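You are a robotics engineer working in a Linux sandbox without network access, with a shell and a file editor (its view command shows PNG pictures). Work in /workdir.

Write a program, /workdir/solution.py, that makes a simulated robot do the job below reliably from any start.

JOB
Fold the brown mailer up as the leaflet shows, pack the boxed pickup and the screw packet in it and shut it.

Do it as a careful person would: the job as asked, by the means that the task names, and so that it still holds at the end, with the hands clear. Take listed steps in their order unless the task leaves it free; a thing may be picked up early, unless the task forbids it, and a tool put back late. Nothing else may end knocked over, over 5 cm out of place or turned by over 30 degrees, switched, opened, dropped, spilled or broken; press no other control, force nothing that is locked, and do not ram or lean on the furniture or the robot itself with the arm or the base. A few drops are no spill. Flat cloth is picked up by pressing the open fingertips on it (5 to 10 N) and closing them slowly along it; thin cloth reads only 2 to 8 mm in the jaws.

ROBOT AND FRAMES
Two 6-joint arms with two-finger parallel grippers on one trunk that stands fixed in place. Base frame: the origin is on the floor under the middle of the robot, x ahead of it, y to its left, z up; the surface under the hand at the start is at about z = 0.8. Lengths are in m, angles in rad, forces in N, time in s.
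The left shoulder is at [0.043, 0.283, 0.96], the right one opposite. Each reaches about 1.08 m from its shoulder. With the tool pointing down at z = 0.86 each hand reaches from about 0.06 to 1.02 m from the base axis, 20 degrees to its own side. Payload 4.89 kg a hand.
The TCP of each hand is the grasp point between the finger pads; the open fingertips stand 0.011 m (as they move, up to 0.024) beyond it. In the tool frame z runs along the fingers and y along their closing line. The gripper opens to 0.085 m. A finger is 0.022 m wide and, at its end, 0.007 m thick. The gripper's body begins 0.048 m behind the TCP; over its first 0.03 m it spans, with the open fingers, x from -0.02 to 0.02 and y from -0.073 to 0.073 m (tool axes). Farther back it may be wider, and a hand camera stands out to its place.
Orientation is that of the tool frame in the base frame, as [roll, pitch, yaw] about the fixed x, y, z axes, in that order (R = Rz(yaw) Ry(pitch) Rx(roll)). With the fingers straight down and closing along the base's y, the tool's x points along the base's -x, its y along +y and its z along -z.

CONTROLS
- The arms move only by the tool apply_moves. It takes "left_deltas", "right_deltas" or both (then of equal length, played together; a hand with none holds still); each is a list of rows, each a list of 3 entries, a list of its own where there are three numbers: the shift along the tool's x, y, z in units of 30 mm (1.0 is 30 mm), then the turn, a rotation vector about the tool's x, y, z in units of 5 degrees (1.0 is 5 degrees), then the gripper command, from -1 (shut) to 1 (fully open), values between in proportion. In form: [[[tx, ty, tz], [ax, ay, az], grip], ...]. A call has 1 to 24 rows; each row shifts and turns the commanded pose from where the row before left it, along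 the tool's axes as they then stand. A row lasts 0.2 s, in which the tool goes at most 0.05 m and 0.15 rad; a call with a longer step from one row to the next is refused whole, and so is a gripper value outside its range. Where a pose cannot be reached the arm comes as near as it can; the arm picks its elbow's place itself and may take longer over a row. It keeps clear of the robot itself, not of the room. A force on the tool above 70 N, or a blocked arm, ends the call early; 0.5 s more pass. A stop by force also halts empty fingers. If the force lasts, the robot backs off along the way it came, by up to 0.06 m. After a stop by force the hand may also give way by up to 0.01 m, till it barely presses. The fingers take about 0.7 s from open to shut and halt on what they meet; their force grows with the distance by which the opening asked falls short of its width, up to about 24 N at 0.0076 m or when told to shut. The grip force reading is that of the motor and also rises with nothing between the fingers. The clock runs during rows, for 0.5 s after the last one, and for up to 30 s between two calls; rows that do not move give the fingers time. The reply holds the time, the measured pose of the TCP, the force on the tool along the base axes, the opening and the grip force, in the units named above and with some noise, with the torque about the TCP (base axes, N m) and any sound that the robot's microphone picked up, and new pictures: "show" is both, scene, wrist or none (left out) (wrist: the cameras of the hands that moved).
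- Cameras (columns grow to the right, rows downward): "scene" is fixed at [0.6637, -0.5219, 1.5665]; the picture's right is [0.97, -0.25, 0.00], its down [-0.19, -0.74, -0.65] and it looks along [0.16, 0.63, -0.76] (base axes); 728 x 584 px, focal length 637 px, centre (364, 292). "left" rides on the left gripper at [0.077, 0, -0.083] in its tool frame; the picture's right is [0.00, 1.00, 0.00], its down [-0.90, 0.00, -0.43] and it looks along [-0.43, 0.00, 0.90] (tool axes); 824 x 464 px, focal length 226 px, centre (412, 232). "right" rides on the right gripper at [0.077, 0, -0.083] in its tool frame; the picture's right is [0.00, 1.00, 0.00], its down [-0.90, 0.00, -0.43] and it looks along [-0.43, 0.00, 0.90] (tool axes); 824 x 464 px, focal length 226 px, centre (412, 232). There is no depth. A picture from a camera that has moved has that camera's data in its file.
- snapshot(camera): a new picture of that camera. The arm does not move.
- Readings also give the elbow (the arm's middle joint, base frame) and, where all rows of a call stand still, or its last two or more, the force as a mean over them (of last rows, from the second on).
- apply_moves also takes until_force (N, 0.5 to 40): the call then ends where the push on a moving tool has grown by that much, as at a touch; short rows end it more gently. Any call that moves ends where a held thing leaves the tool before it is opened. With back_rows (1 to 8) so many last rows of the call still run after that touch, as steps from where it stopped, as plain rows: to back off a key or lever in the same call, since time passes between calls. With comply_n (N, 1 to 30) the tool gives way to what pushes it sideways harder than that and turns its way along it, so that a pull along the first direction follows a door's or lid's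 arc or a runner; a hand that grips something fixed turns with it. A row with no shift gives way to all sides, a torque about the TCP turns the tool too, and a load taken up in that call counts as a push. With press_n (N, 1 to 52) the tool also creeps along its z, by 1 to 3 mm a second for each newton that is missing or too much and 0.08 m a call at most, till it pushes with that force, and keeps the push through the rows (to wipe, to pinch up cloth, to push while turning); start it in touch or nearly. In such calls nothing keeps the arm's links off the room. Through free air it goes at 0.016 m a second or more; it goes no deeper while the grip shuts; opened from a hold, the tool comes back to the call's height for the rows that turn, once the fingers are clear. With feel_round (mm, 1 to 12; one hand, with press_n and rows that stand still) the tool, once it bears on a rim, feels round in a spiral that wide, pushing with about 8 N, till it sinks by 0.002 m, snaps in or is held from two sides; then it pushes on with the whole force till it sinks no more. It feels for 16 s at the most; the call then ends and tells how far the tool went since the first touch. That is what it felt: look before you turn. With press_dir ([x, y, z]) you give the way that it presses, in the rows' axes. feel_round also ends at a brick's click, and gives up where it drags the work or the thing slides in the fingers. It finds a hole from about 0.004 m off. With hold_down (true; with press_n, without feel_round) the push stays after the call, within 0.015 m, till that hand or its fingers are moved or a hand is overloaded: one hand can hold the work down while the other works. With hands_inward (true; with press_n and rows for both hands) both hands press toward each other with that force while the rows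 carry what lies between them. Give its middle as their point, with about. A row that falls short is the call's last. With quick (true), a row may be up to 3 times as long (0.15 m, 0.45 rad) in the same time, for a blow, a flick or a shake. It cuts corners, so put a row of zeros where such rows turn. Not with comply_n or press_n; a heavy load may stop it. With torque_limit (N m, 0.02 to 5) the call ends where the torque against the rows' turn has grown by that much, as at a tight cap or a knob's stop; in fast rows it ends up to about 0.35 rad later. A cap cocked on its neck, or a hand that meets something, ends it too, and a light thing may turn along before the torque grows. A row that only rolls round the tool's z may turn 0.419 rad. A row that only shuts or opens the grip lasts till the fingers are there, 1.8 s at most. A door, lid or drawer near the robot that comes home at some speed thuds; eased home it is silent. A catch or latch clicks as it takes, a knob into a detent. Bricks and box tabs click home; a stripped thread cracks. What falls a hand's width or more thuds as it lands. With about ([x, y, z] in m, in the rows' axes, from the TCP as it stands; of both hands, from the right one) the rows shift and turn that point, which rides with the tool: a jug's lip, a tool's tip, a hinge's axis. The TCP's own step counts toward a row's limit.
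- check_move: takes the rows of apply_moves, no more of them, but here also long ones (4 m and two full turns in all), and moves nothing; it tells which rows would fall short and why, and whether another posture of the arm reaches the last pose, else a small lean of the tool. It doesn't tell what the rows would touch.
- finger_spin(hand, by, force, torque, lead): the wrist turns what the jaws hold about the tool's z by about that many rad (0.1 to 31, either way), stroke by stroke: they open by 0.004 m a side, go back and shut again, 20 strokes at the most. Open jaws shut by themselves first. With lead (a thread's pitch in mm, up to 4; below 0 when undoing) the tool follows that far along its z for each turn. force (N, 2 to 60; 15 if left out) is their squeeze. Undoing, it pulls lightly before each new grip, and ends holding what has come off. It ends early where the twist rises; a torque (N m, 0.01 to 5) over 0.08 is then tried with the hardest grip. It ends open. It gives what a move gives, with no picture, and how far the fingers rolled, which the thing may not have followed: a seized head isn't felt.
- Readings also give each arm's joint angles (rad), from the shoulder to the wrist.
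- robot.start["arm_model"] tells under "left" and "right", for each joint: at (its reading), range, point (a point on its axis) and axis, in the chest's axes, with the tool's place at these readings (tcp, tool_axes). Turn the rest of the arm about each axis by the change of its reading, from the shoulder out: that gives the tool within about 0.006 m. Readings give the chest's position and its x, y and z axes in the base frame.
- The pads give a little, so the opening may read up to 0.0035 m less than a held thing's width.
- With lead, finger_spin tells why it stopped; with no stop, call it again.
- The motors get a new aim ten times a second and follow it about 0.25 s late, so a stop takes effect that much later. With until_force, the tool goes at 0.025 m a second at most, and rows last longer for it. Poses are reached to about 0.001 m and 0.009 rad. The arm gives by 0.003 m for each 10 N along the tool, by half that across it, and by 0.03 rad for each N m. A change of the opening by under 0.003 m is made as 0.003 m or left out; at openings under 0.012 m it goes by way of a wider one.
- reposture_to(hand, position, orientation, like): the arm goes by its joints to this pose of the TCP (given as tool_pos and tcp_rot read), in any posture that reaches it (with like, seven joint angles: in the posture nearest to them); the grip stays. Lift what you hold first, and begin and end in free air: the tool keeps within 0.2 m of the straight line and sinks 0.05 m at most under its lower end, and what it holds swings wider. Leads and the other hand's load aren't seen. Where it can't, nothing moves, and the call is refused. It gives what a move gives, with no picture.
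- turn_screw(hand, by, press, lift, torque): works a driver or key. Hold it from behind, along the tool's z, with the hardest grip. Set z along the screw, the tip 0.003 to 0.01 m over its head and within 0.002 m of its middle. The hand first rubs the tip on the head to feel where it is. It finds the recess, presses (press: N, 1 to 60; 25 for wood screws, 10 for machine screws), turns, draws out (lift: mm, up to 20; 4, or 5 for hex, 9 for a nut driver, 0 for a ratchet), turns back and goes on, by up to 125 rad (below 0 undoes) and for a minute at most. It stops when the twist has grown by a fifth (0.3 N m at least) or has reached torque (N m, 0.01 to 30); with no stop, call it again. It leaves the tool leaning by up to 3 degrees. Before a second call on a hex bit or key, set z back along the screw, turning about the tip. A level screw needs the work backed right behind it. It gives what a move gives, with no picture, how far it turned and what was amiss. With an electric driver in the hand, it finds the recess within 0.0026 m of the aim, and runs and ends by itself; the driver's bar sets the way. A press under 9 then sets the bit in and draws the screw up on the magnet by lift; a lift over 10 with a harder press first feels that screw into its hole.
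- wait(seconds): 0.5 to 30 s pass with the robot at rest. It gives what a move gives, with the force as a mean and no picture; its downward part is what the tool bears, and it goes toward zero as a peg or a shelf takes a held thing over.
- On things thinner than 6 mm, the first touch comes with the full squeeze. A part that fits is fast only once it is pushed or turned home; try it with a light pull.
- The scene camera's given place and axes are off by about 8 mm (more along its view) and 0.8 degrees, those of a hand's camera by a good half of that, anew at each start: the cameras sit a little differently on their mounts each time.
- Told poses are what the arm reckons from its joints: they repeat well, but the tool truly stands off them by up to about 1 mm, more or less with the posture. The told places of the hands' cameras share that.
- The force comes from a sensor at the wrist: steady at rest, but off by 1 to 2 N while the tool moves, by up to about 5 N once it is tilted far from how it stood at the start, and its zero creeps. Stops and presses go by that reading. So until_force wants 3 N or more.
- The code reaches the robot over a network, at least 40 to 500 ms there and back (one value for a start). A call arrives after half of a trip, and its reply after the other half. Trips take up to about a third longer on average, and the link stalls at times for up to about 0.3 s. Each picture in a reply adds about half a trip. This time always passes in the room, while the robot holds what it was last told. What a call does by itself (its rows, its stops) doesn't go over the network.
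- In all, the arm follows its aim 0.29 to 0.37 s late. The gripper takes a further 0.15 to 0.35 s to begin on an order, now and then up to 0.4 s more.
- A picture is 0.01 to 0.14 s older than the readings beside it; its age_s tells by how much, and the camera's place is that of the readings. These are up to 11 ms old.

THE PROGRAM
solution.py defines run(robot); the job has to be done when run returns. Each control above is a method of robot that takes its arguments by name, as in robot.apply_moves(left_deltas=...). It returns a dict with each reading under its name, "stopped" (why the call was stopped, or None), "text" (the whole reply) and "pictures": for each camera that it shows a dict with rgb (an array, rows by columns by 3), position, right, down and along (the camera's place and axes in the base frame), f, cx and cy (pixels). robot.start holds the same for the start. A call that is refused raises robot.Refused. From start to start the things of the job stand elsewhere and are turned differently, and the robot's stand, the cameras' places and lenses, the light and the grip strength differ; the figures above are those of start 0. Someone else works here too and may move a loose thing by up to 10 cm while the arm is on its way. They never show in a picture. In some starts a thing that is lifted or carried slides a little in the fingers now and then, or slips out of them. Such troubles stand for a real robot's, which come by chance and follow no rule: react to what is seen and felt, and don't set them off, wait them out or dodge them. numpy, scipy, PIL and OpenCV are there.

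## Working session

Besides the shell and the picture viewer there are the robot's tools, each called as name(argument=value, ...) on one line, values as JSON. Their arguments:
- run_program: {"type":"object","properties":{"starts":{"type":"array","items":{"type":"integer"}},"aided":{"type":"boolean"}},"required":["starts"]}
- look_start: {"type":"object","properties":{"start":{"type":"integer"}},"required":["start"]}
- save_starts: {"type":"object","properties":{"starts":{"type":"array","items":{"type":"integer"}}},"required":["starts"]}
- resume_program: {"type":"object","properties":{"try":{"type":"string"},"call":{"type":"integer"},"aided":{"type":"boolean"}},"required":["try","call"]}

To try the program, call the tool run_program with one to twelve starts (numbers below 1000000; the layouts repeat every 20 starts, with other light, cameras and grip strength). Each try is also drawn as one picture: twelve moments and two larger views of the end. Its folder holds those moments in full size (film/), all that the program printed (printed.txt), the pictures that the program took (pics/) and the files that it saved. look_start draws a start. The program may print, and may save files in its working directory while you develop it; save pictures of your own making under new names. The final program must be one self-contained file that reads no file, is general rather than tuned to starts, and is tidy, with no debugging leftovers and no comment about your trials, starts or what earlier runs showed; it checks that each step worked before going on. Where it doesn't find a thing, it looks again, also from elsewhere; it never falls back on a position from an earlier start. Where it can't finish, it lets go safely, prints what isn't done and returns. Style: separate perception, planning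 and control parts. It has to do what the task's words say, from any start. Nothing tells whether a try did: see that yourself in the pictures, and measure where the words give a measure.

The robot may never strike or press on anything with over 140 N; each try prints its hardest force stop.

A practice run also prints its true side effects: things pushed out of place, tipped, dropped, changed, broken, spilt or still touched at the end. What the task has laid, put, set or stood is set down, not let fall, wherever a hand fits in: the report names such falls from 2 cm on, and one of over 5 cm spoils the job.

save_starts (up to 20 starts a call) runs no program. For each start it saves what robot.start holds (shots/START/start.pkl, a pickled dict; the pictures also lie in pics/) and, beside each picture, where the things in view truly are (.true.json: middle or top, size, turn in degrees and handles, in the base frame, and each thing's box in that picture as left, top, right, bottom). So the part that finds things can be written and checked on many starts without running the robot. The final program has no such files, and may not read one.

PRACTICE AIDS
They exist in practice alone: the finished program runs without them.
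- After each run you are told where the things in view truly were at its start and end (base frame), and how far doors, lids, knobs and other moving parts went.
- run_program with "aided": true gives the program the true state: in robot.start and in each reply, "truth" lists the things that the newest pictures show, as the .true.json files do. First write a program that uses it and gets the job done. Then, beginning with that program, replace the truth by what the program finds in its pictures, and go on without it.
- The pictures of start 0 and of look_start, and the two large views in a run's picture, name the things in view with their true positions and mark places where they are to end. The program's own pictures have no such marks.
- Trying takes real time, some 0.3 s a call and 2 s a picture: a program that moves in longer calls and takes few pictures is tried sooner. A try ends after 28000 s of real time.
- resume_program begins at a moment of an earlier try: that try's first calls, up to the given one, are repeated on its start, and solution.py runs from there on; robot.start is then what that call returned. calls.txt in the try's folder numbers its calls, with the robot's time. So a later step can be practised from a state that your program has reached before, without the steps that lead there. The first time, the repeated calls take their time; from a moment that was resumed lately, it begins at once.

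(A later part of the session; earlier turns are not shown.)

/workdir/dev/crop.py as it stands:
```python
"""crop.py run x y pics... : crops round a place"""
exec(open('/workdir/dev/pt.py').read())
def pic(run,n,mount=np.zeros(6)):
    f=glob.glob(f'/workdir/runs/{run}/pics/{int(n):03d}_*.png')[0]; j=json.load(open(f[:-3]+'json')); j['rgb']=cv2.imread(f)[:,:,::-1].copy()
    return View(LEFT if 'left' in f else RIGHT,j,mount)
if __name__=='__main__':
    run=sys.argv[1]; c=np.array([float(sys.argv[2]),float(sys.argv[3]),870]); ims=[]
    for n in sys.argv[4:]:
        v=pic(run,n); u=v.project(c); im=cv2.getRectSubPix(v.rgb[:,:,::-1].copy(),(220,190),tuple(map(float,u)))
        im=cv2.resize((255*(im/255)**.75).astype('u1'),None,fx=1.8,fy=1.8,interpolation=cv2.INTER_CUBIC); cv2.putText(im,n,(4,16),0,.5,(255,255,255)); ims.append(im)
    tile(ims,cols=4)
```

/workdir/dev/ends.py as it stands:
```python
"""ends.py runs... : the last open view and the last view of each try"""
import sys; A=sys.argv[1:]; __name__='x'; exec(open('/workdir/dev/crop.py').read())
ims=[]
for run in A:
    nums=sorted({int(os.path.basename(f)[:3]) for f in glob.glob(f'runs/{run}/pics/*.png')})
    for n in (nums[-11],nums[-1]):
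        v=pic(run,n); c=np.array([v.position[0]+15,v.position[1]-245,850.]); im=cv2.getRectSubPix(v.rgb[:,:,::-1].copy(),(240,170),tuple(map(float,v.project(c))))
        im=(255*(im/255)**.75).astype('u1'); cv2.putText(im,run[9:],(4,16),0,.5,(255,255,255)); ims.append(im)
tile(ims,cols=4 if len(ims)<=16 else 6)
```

run_program(starts=[72008,80002,81016,82000,83019,84017])

```text
start 72008: the program ran to its end; ended at 1452 s after 506 calls; force stops 0; side effects: none; picture: runs/077_start72008/film.png
truly, at the start (base frame, m): brown mailer middle [0.621, -0.18, 0.801], turned -65.0 degrees; boxed pickup middle [0.813, 0.12, 0.809], turned -96.0 degrees; brown mailer inside top [0.625, -0.178, 0.803], turned -65.0 degrees; screw packet middle [0.787, -0.29, 0.808], turned -101.0 degrees; brown mailer left inner wall middle [0.543, -0.015, 0.801], turned to -0.0 degrees (shut 90.0, open 0.0); brown mailer right front ear middle [0.599, -0.307, 0.801], turned to -0.0 degrees (shut 90.0, open 0.0); brown mailer left wall top middle [0.557, -0.044, 0.801], turned to -0.0 degrees (shut 90.0, open 0.0); brown mailer left back ear middle [0.644, -0.053, 0.801], turned to 0.0 degrees (shut 90.0, open 0.0); brown mailer front wall middle [0.553, -0.212, 0.801], turned to -0.0 degrees (shut 90.0, open 0.0); brown mailer left outer wall middle [0.571, -0.073, 0.801], turned to -0.0 degrees (shut 90.0, open 0.0); brown mailer left lid wing middle [0.715, -0.027, 0.801], turned to 0.0 degrees (shut 90.0, open 0.0); brown mailer right outer wall middle [0.671, -0.287, 0.801], turned to -0.0 degrees (shut 90.0, open 0.0); brown mailer right wall top middle [0.685, -0.317, 0.801], turned to -0.0 degrees (shut 90.0, open 0.0); brown mailer right inner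 wall middle [0.699, -0.346, 0.801], turned to -0.0 degrees (shut 90.0, open 0.0); brown mailer left front ear middle [0.509, -0.117, 0.801], turned to -0.0 degrees (shut 90.0, open 0.0); felt polishing block middle [0.578, -0.541, 0.818], turned -96.0 degrees
truly, at the end (base frame, m): brown mailer left wall top middle [0.506, 0.078, 0.861], turned to 89.8 degrees (shut 90.0, open 0.0); brown mailer right wall top middle [0.494, -0.092, 0.861], turned to 88.9 degrees (shut 90.0, open 0.0); brown mailer left outer wall middle [0.506, 0.081, 0.831], turned to 89.5 degrees (shut 90.0, open 0.0); brown mailer left lid wing middle [0.507, 0.068, 0.837], turned to 93.1 degrees (shut 90.0, open 0.0); brown mailer left inner wall middle [0.506, 0.074, 0.832], turned to 89.5 degrees (shut 90.0, open 0.0); brown mailer right outer wall middle [0.494, -0.095, 0.831], turned to 89.5 degrees (shut 90.0, open 0.0); brown mailer right lid wing middle [0.497, -0.084, 0.837], turned to 90.4 degrees (shut 90.0, open 0.0); brown mailer right inner wall middle [0.495, -0.088, 0.832], turned to 90.4 degrees (shut 90.0, open 0.0); brown mailer lid middle [0.5, -0.007, 0.858], turned to 91.5 degrees (shut 90.0, open 0.0); brown mailer back wall middle [0.546, -0.01, 0.831], turned to 91.3 degrees (shut 90.0, open 0.0); brown mailer tuck flap middle [0.456, -0.004, 0.83], turned to 88.1 degrees (shut 90.0, open 0.0); brown mailer front wall middle [0.453, -0.004, 0.831], turned to 89.1 degrees (shut 90.0, open 0.0); felt polishing block middle [0.578, -0.541, 0.818], turned -96.0 degrees; bench tuner switch middle [0.92, 0.143, 0.845], turned to -0.0 degrees (shut 0.0, open 50.0); mailer leaflet middle [0.955, -0.222, 0.943], turned -95.0 degrees; open wax tin middle [0.737, -0.557, 0.81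], turned -96.0 degrees
truly, parts that move: brown mailer left inner wall turns from 90 (shut) to 0 (open) degrees: -0 at the start, -0 to 109 on the way, 89.5 at the end; brown mailer right front ear turns from 90 (shut) to 0 (open) degrees: -0 at the start, -28.9 to 160.8 on the way, 89.4 at the end; brown mailer left wall top turns from 90 (shut) to 0 (open) degrees: -0 at the start, -0.3 to 98.6 on the way, 89.8 at the end; brown mailer left back ear turns from 90 (shut) to 0 (open) degrees: 0 at the start, -23.3 to 166.3 on the way, 89.4 at the end; brown mailer front wall turns from 90 (shut) to 0 (open) degrees: -0 at the start, -0 to 147.2 on the way, 89.1 at the end; brown mailer left outer wall turns from 90 (shut) to 0 (open) degrees: -0 at the start, -0.6 to 90.4 on the way, 89.5 at the end; brown mailer left lid wing turns from 90 (shut) to 0 (open) degrees: 0 at the start, -1.3 to 165.6 on the way, 93.1 at the end; brown mailer right outer wall turns from 90 (shut) to 0 (open) degrees: -0 at the start, -0 to 90.4 on the way, 89.5 at the end
While trying to pack the boxed pickup: stopped in row 6 (left hand): the held thing left the tool; the commanded pose is now the measured one
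The mailer is folded, packed and shut.

start 80002: the program ran to its end; ended at 1446 s after 544 calls; force stops 0; side effects: none; picture: runs/077_start80002/film.png
truly, at the start (base frame, m): brown mailer middle [0.693, 0.055, 0.801], turned 82.0 degrees; boxed pickup middle [0.753, 0.353, 0.809], turned 160.0 degrees; brown mailer inside top [0.689, 0.056, 0.803], turned 82.0 degrees; screw packet middle [0.842, -0.078, 0.808], turned -49.0 degrees; brown mailer left inner wall middle [0.667, -0.126, 0.801], turned to -0.0 degrees (shut 90.0, open 0.0); brown mailer right inner wall middle [0.719, 0.236, 0.801], turned to -0.0 degrees (shut 90.0, open 0.0); brown mailer right wall top middle [0.714, 0.205, 0.801], turned to -0.0 degrees (shut 90.0, open 0.0); brown mailer right back ear middle [0.634, 0.17, 0.801], turned to 0.0 degrees (shut 90.0, open 0.0); brown mailer left wall top middle [0.672, -0.094, 0.801], turned to -0.0 degrees (shut 90.0, open 0.0); brown mailer right lid wing middle [0.558, 0.174, 0.801], turned to 0.0 degrees (shut 90.0, open 0.0); brown mailer right outer wall middle [0.709, 0.172, 0.801], turned to -0.0 degrees (shut 90.0, open 0.0); felt polishing block middle [0.704, -0.364, 0.818], turned -81.0 degrees; brown mailer left back ear middle [0.604, -0.038, 0.801], turned to 0.0 degrees (shut 90.0, open 0.0); brown mailer left outer wall middle [0.676, -0.061, 0.801], turned to -0.0 degrees (shut 90.0, open 0.0); brown mailer left lid wing middle [0.531, -0.021, 0.801], turned to 0.0 degrees (shut 90.0, open 0.0); bench tuner switch middle [0.855, 0.386, 0.845], turned to -0.0 degrees (shut 0.0, open 50.0)
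truly, at the end (base frame, m): brown mailer right wall top middle [0.512, -0.087, 0.861], turned to 89.0 degrees (shut 90.0, open 0.0); brown mailer left wall top middle [0.513, 0.084, 0.861], turned to 89.8 degrees (shut 90.0, open 0.0); brown mailer right outer wall middle [0.512, -0.09, 0.831], turned to 89.5 degrees (shut 90.0, open 0.0); brown mailer left outer wall middle [0.513, 0.087, 0.831], turned to 89.5 degrees (shut 90.0, open 0.0); brown mailer right lid wing middle [0.514, -0.079, 0.837], turned to 89.6 degrees (shut 90.0, open 0.0); brown mailer left lid wing middle [0.514, 0.074, 0.837], turned to 92.2 degrees (shut 90.0, open 0.0); brown mailer right inner wall middle [0.512, -0.083, 0.832], turned to 90.3 degrees (shut 90.0, open 0.0); brown mailer left inner wall middle [0.513, 0.08, 0.832], turned to 89.5 degrees (shut 90.0, open 0.0); brown mailer lid middle [0.513, -0.002, 0.858], turned to 91.4 degrees (shut 90.0, open 0.0); brown mailer back wall middle [0.558, -0.002, 0.831], turned to 91.3 degrees (shut 90.0, open 0.0); felt polishing block middle [0.704, -0.364, 0.818], turned -81.0 degrees; brown mailer tuck flap middle [0.469, -0.002, 0.83], turned to 88.1 degrees (shut 90.0, open 0.0); brown mailer front wall middle [0.466, -0.002, 0.831], turned to 89.1 degrees (shut 90.0, open 0.0); bench tuner switch middle [0.855, 0.386, 0.845], turned to -0.0 degrees (shut 0.0, open 50.0); open wax tin middle [0.862, -0.338, 0.81], turned -81.0 degrees; mailer leaflet middle [0.955, 0.037, 0.943], turned -83.0 degrees
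truly, parts that move: brown mailer left inner wall turns from 90 (shut) to 0 (open) degrees: -0 at the start, -0 to 100.7 on the way, 89.5 at the end; brown mailer right inner wall turns from 90 (shut) to 0 (open) degrees: -0 at the start, -0 to 105.8 on the way, 90.3 at the end; brown mailer right wall top turns from 90 (shut) to 0 (open) degrees: -0 at the start, -0 to 95.4 on the way, 89 at the end; brown mailer right back ear turns from 90 (shut) to 0 (open) degrees: 0 at the start, -20.8 to 162 on the way, 89.4 at the end; brown mailer left wall top turns from 90 (shut) to 0 (open) degrees: -0 at the start, -0.3 to 98.6 on the way, 89.8 at the end; brown mailer right lid wing turns from 90 (shut) to 0 (open) degrees: 0 at the start, 0 to 162.8 on the way, 89.6 at the end; brown mailer right outer wall turns from 90 (shut) to 0 (open) degrees: -0 at the start, -0 to 90.4 on the way, 89.5 at the end; brown mailer left back ear turns from 90 (shut) to 0 (open) degrees: 0 at the start, -20.8 to 166 on the way, 89.4 at the end
The mailer is folded, packed and shut.

start 81016: the program ran to its end; ended at 1305 s after 524 calls; force stops 0; side effects: none; picture: runs/077_start81016/film.png
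truly, at the start (base frame, m): brown mailer middle [0.639, -0.18, 0.801], turned 58.0 degrees; boxed pickup middle [0.795, 0.111, 0.809], turned -97.0 degrees; brown mailer inside top [0.636, -0.178, 0.803], turned 58.0 degrees; screw packet middle [0.807, -0.28, 0.808], turned -63.0 degrees; brown mailer left front ear middle [0.646, -0.308, 0.801], turned to -0.0 degrees (shut 90.0, open 0.0); brown mailer left wall top middle [0.559, -0.308, 0.801], turned to -0.0 degrees (shut 90.0, open 0.0); brown mailer left inner wall middle [0.542, -0.335, 0.801], turned to -0.0 degrees (shut 90.0, open 0.0); brown mailer left outer wall middle [0.576, -0.28, 0.801], turned to -0.0 degrees (shut 90.0, open 0.0); brown mailer front wall middle [0.703, -0.22, 0.801], turned to -0.0 degrees (shut 90.0, open 0.0); brown mailer left back ear middle [0.52, -0.229, 0.801], turned to 0.0 degrees (shut 90.0, open 0.0); felt polishing block middle [0.621, -0.559, 0.818], turned -92.0 degrees; brown mailer right lid wing middle [0.564, -0.017, 0.801], turned to 0.0 degrees (shut 90.0, open 0.0); brown mailer back wall middle [0.574, -0.139, 0.801], turned to -0.0 degrees (shut 90.0, open 0.0); brown mailer left lid wing middle [0.46, -0.183, 0.801], turned to 0.0 degrees (shut 90.0, open 0.0); brown mailer right back ear middle [0.632, -0.051, 0.801], turned to 0.0 degrees (shut 90.0, open 0.0); open wax tin middle [0.781, -0.563, 0.81], turned -92.0 degrees
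truly, at the end (base frame, m): brown mailer left wall top middle [0.51, 0.08, 0.861], turned to 90.0 degrees (shut 90.0, open 0.0); brown mailer right wall top middle [0.501, -0.09, 0.861], turned to 89.4 degrees (shut 90.0, open 0.0); brown mailer left outer wall middle [0.51, 0.084, 0.831], turned to 89.5 degrees (shut 90.0, open 0.0); brown mailer left lid wing middle [0.512, 0.072, 0.837], turned to 90.6 degrees (shut 90.0, open 0.0); brown mailer left inner wall middle [0.51, 0.077, 0.832], turned to 89.3 degrees (shut 90.0, open 0.0); brown mailer right outer wall middle [0.5, -0.093, 0.831], turned to 89.5 degrees (shut 90.0, open 0.0); brown mailer right lid wing middle [0.503, -0.081, 0.837], turned to 90.5 degrees (shut 90.0, open 0.0); brown mailer right inner wall middle [0.501, -0.086, 0.832], turned to 89.9 degrees (shut 90.0, open 0.0); brown mailer lid middle [0.506, -0.005, 0.858], turned to 91.5 degrees (shut 90.0, open 0.0); brown mailer back wall middle [0.551, -0.007, 0.831], turned to 91.3 degrees (shut 90.0, open 0.0); brown mailer tuck flap middle [0.462, -0.002, 0.83], turned to 88.1 degrees (shut 90.0, open 0.0); brown mailer front wall middle [0.459, -0.002, 0.831], turned to 89.2 degrees (shut 90.0, open 0.0); strings drawer middle [0.491, 0.275, 0.671], slid to 0.0 (shut 0.0, open 0.336); cloths drawer middle [0.476, -0.305, 0.671], slid to 0.0 (shut 0.0, open 0.336); mailer leaflet middle [0.935, -0.238, 0.943], turned -91.0 degrees; bench tuner switch middle [0.912, 0.148, 0.845], turned to -0.0 degrees (shut 0.0, open 50.0)
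truly, parts that move: brown mailer left front ear turns from 90 (shut) to 0 (open) degrees: -0 at the start, -27.9 to 164.9 on the way, 89.4 at the end; brown mailer left wall top turns from 90 (shut) to 0 (open) degrees: -0 at the start, -0.4 to 98.9 on the way, 90 at the end; brown mailer left inner wall turns from 90 (shut) to 0 (open) degrees: -0 at the start, -0 to 108.2 on the way, 89.3 at the end; brown mailer left outer wall turns from 90 (shut) to 0 (open) degrees: -0 at the start, -0.5 to 90.4 on the way, 89.5 at the end; brown mailer front wall turns from 90 (shut) to 0 (open) degrees: -0 at the start, -0 to 146.9 on the way, 89.2 at the end; brown mailer left back ear turns from 90 (shut) to 0 (open) degrees: 0 at the start, -21.3 to 166.8 on the way, 89.4 at the end; brown mailer right lid wing turns from 90 (shut) to 0 (open) degrees: 0 at the start, 0 to 165.4 on the way, 90.5 at the end; brown mailer back wall turns from 90 (shut) to 0 (open) degrees: -0 at the start, -0 to 145.5 on the way, 91.3 at the end
The mailer is folded, packed and shut.

start 82000: the program ran to its end; ended at 1267 s after 531 calls; force stops 0; side effects: none; picture: runs/077_start82000/film.png
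truly, at the start (base frame, m): brown mailer middle [0.774, -0.011, 0.801], turned 68.0 degrees; boxed pickup middle [0.816, 0.265, 0.809], turned -167.0 degrees; brown mailer inside top [0.77, -0.009, 0.803], turned 68.0 degrees; screw packet middle [0.916, -0.15, 0.808], turned -76.0 degrees; brown mailer left inner wall middle [0.706, -0.18, 0.801], turned to -0.0 degrees (shut 90.0, open 0.0); brown mailer right lid wing middle [0.672, 0.137, 0.801], turned to 0.0 degrees (shut 90.0, open 0.0); brown mailer left wall top middle [0.718, -0.151, 0.801], turned to -0.0 degrees (shut 90.0, open 0.0); brown mailer left back ear middle [0.666, -0.08, 0.801], turned to 0.0 degrees (shut 90.0, open 0.0); brown mailer left outer wall middle [0.73, -0.12, 0.801], turned to -0.0 degrees (shut 90.0, open 0.0); brown mailer left lid wing middle [0.598, -0.046, 0.801], turned to 0.0 degrees (shut 90.0, open 0.0); brown mailer tuck flap middle [0.569, 0.072, 0.801], turned to -0.0 degrees (shut 90.0, open 0.0); brown mailer right back ear middle [0.744, 0.115, 0.801], turned to 0.0 degrees (shut 90.0, open 0.0); brown mailer left front ear middle [0.804, -0.136, 0.801], turned to -0.0 degrees (shut 90.0, open 0.0); brown mailer lid middle [0.635, 0.046, 0.801], turned to -0.0 degrees (shut 90.0, open 0.0); felt polishing block middle [0.766, -0.42, 0.818], turned -82.0 degrees; brown mailer right inner wall middle [0.843, 0.159, 0.801], turned to -0.0 degrees (shut 90.0, open 0.0)
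truly, at the end (base frame, m): brown mailer left wall top middle [0.514, 0.078, 0.86], turned to 91.2 degrees (shut 90.0, open 0.0); brown mailer right wall top middle [0.501, -0.092, 0.861], turned to 90.0 degrees (shut 90.0, open 0.0); brown mailer left outer wall middle [0.514, 0.081, 0.831], turned to 89.5 degrees (shut 90.0, open 0.0); brown mailer left lid wing middle [0.515, 0.069, 0.837], turned to 90.7 degrees (shut 90.0, open 0.0); brown mailer left inner wall middle [0.513, 0.074, 0.832], turned to 88.1 degrees (shut 90.0, open 0.0); brown mailer right outer wall middle [0.5, -0.096, 0.831], turned to 89.5 degrees (shut 90.0, open 0.0); brown mailer right lid wing middle [0.503, -0.084, 0.837], turned to 90.2 degrees (shut 90.0, open 0.0); brown mailer right inner wall middle [0.501, -0.089, 0.832], turned to 89.3 degrees (shut 90.0, open 0.0); brown mailer lid middle [0.507, -0.007, 0.858], turned to 91.4 degrees (shut 90.0, open 0.0); brown mailer back wall middle [0.553, -0.011, 0.831], turned to 91.3 degrees (shut 90.0, open 0.0); brown mailer tuck flap middle [0.463, -0.004, 0.83], turned to 88.1 degrees (shut 90.0, open 0.0); brown mailer front wall middle [0.46, -0.004, 0.831], turned to 89.1 degrees (shut 90.0, open 0.0); cloths drawer middle [0.583, -0.193, 0.671], slid to 0.0 (shut 0.0, open 0.336); felt polishing block middle [0.766, -0.42, 0.818], turned -82.0 degrees; bench tuner switch middle [0.942, 0.324, 0.845], turned to -0.0 degrees (shut 0.0, open 50.0)
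truly, parts that move: brown mailer left inner wall turns from 90 (shut) to 0 (open) degrees: -0 at the start, -0 to 100.5 on the way, 88.1 at the end; brown mailer right lid wing turns from 90 (shut) to 0 (open) degrees: 0 at the start, 0 to 165.2 on the way, 90.2 at the end; brown mailer left wall top turns from 90 (shut) to 0 (open) degrees: -0 at the start, -0.3 to 98.8 on the way, 91.2 at the end; brown mailer left back ear turns from 90 (shut) to 0 (open) degrees: 0 at the start, -22.3 to 162.8 on the way, 89.4 at the end; brown mailer left outer wall turns from 90 (shut) to 0 (open) degrees: -0 at the start, -0.4 to 90.4 on the way, 89.5 at the end; brown mailer left lid wing turns from 90 (shut) to 0 (open) degrees: 0 at the start, -0.7 to 164.9 on the way, 90.7 at the end; brown mailer tuck flap turns from 90 (shut) to 0 (open) degrees: -0 at the start, -4 to 132.9 on the way, 88.1 at the end; brown mailer right back ear turns from 90 (shut) to 0 (open) degrees: 0 at the start, -22.3 to 161.3 on the way, 89.4 at the end
The mailer is folded, packed and shut.

start 83019: the program ran to its end; ended at 1431 s after 520 calls; force stops 0; side effects: none; picture: runs/077_start83019/film.png
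truly, at the start (base frame, m): brown mailer middle [0.713, -0.106, 0.801], turned 33.0 degrees; boxed pickup middle [0.949, 0.162, 0.809], turned -63.0 degrees; brown mailer inside top [0.711, -0.102, 0.803], turned 33.0 degrees; screw packet middle [0.838, -0.27, 0.808], turned -100.0 degrees; felt polishing block middle [0.63, -0.497, 0.818], turned -102.0 degrees; brown mailer left inner wall middle [0.56, -0.206, 0.801], turned to -0.0 degrees (shut 90.0, open 0.0); brown mailer left front ear middle [0.666, -0.225, 0.801], turned to -0.0 degrees (shut 90.0, open 0.0); brown mailer left wall top middle [0.587, -0.188, 0.801], turned to -0.0 degrees (shut 90.0, open 0.0); brown mailer left outer wall middle [0.614, -0.17, 0.801], turned to -0.0 degrees (shut 90.0, open 0.0); brown mailer left back ear middle [0.584, -0.101, 0.801], turned to 0.0 degrees (shut 90.0, open 0.0); brown mailer front wall middle [0.754, -0.169, 0.801], turned to -0.0 degrees (shut 90.0, open 0.0); open wax tin middle [0.787, -0.532, 0.81], turned -102.0 degrees; cloths drawer middle [0.536, -0.22, 0.671], slid to 0.0 (shut 0.0, open 0.336); brown mailer left lid wing middle [0.549, -0.034, 0.801], turned to 0.0 degrees (shut 90.0, open 0.0); brown mailer back wall middle [0.671, -0.042, 0.801], turned to -0.0 degrees (shut 90.0, open 0.0)
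truly, at the end (base frame, m): brown mailer left wall top middle [0.518, 0.081, 0.861], turned to 90.1 degrees (shut 90.0, open 0.0); brown mailer right wall top middle [0.51, -0.089, 0.861], turned to 89.5 degrees (shut 90.0, open 0.0); brown mailer left outer wall middle [0.518, 0.084, 0.831], turned to 89.5 degrees (shut 90.0, open 0.0); brown mailer left lid wing middle [0.519, 0.072, 0.837], turned to 91.7 degrees (shut 90.0, open 0.0); brown mailer right outer wall middle [0.51, -0.093, 0.831], turned to 89.5 degrees (shut 90.0, open 0.0); brown mailer left inner wall middle [0.518, 0.077, 0.832], turned to 89.2 degrees (shut 90.0, open 0.0); brown mailer right lid wing middle [0.512, -0.081, 0.837], turned to 90.1 degrees (shut 90.0, open 0.0); brown mailer right inner wall middle [0.51, -0.086, 0.832], turned to 89.8 degrees (shut 90.0, open 0.0); brown mailer lid middle [0.514, -0.004, 0.858], turned to 91.4 degrees (shut 90.0, open 0.0); brown mailer back wall middle [0.56, -0.006, 0.831], turned to 91.3 degrees (shut 90.0, open 0.0); brown mailer tuck flap middle [0.47, -0.002, 0.83], turned to 88.2 degrees (shut 90.0, open 0.0); brown mailer front wall middle [0.467, -0.002, 0.831], turned to 89.1 degrees (shut 90.0, open 0.0); cloths drawer middle [0.536, -0.22, 0.671], slid to 0.0 (shut 0.0, open 0.336); felt polishing block middle [0.63, -0.497, 0.818], turned -102.0 degrees; strings drawer middle [0.662, 0.346, 0.671], slid to 0.0 (shut 0.0, open 0.336); open wax tin middle [0.787, -0.532, 0.81], turned -102.0 degrees
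truly, parts that move: brown mailer left inner wall turns from 90 (shut) to 0 (open) degrees: -0 at the start, -0 to 101.1 on the way, 89.2 at the end; brown mailer left front ear turns from 90 (shut) to 0 (open) degrees: -0 at the start, -28 to 164.7 on the way, 89.4 at the end; brown mailer left wall top turns from 90 (shut) to 0 (open) degrees: -0 at the start, -0.3 to 98.9 on the way, 90.1 at the end; brown mailer left outer wall turns from 90 (shut) to 0 (open) degrees: -0 at the start, -0 to 90.4 on the way, 89.5 at the end; brown mailer left back ear turns from 90 (shut) to 0 (open) degrees: 0 at the start, -23 to 167.2 on the way, 89.4 at the end; brown mailer front wall turns from 90 (shut) to 0 (open) degrees: -0 at the start, -0 to 147 on the way, 89.1 at the end; cloths drawer slides from 0 (shut) to 336 (open) mm: 0 at the start, 0 to 0 on the way, 0 at the end; brown mailer left lid wing turns from 90 (shut) to 0 (open) degrees: 0 at the start, -0.7 to 164 on the way, 91.7 at the end
The mailer is folded, packed and shut.

start 84017: the program ran to its end; ended at 1269 s after 519 calls; force stops 0; side effects: none; picture: runs/077_start84017/film.png
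truly, at the start (base frame, m): brown mailer middle [0.758, -0.201, 0.801], turned 13.0 degrees; boxed pickup middle [0.919, 0.031, 0.809], turned -121.0 degrees; brown mailer inside top [0.757, -0.197, 0.803], turned 13.0 degrees; screw packet middle [0.815, -0.421, 0.808], turned -91.0 degrees; brown mailer left inner wall middle [0.58, -0.241, 0.801], turned to -0.0 degrees (shut 90.0, open 0.0); brown mailer left wall top middle [0.611, -0.234, 0.801], turned to -0.0 degrees (shut 90.0, open 0.0); brown mailer left front ear middle [0.672, -0.297, 0.801], turned to -0.0 degrees (shut 90.0, open 0.0); brown mailer left outer wall middle [0.643, -0.227, 0.801], turned to -0.0 degrees (shut 90.0, open 0.0); felt polishing block middle [0.64, -0.642, 0.818], turned -99.0 degrees; brown mailer left back ear middle [0.64, -0.151, 0.801], turned to 0.0 degrees (shut 90.0, open 0.0); cloths drawer middle [0.532, -0.371, 0.671], slid to 0.0 (shut 0.0, open 0.336); brown mailer front wall middle [0.775, -0.275, 0.801], turned to -0.0 degrees (shut 90.0, open 0.0); nine-volt battery middle [0.795, 0.501, 0.812], turned -99.0 degrees
truly, at the end (base frame, m): brown mailer left wall top middle [0.515, 0.078, 0.861], turned to 89.5 degrees (shut 90.0, open 0.0); brown mailer right wall top middle [0.502, -0.092, 0.861], turned to 88.6 degrees (shut 90.0, open 0.0); brown mailer left outer wall middle [0.515, 0.081, 0.831], turned to 89.5 degrees (shut 90.0, open 0.0); brown mailer left lid wing middle [0.516, 0.07, 0.837], turned to 90.8 degrees (shut 90.0, open 0.0); brown mailer left inner wall middle [0.514, 0.074, 0.832], turned to 89.8 degrees (shut 90.0, open 0.0); brown mailer right outer wall middle [0.502, -0.095, 0.831], turned to 89.5 degrees (shut 90.0, open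 0.0); brown mailer right lid wing middle [0.504, -0.084, 0.837], turned to 89.5 degrees (shut 90.0, open 0.0); brown mailer right inner wall middle [0.502, -0.088, 0.832], turned to 90.7 degrees (shut 90.0, open 0.0); brown mailer lid middle [0.509, -0.007, 0.858], turned to 91.4 degrees (shut 90.0, open 0.0); brown mailer back wall middle [0.554, -0.01, 0.831], turned to 91.3 degrees (shut 90.0, open 0.0); brown mailer tuck flap middle [0.465, -0.004, 0.83], turned to 88.2 degrees (shut 90.0, open 0.0); brown mailer front wall middle [0.462, -0.003, 0.831], turned to 89.1 degrees (shut 90.0, open 0.0); strings drawer middle [0.626, 0.201, 0.671], slid to 0.0 (shut 0.0, open 0.336); cloths drawer middle [0.532, -0.371, 0.671], slid to 0.0 (shut 0.0, open 0.336); nine-volt battery middle [0.795, 0.501, 0.812], turned -99.0 degrees
truly, parts that move: brown mailer left inner wall turns from 90 (shut) to 0 (open) degrees: -0 at the start, -0 to 109.2 on the way, 89.8 at the end; brown mailer left wall top turns from 90 (shut) to 0 (open) degrees: -0 at the start, -0.4 to 98.5 on the way, 89.5 at the end; brown mailer left front ear turns from 90 (shut) to 0 (open) degrees: -0 at the start, -32.3 to 163.4 on the way, 89.4 at the end; brown mailer left outer wall turns from 90 (shut) to 0 (open) degrees: -0 at the start, -0.5 to 90.4 on the way, 89.5 at the end; brown mailer left back ear turns from 90 (shut) to 0 (open) degrees: 0 at the start, -24 to 167.8 on the way, 89.4 at the end; cloths drawer slides from 0 (shut) to 336 (open) mm: 0 at the start, 0 to 0 on the way, 0 at the end; brown mailer front wall turns from 90 (shut) to 0 (open) degrees: -0 at the start, -0 to 147.9 on the way, 89.1 at the end; brown mailer left lid wing turns from 90 (shut) to 0 (open) degrees: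 0 at the start, -0.7 to 164.6 on the way, 90.8 at the end
The mailer is folded, packed and shut.
```

```bash
cd /workdir && cmp solution.py old/final_v5.py && echo same && python3 dev/ends.py $(ls runs | grep ^077)
```

```text
same
```

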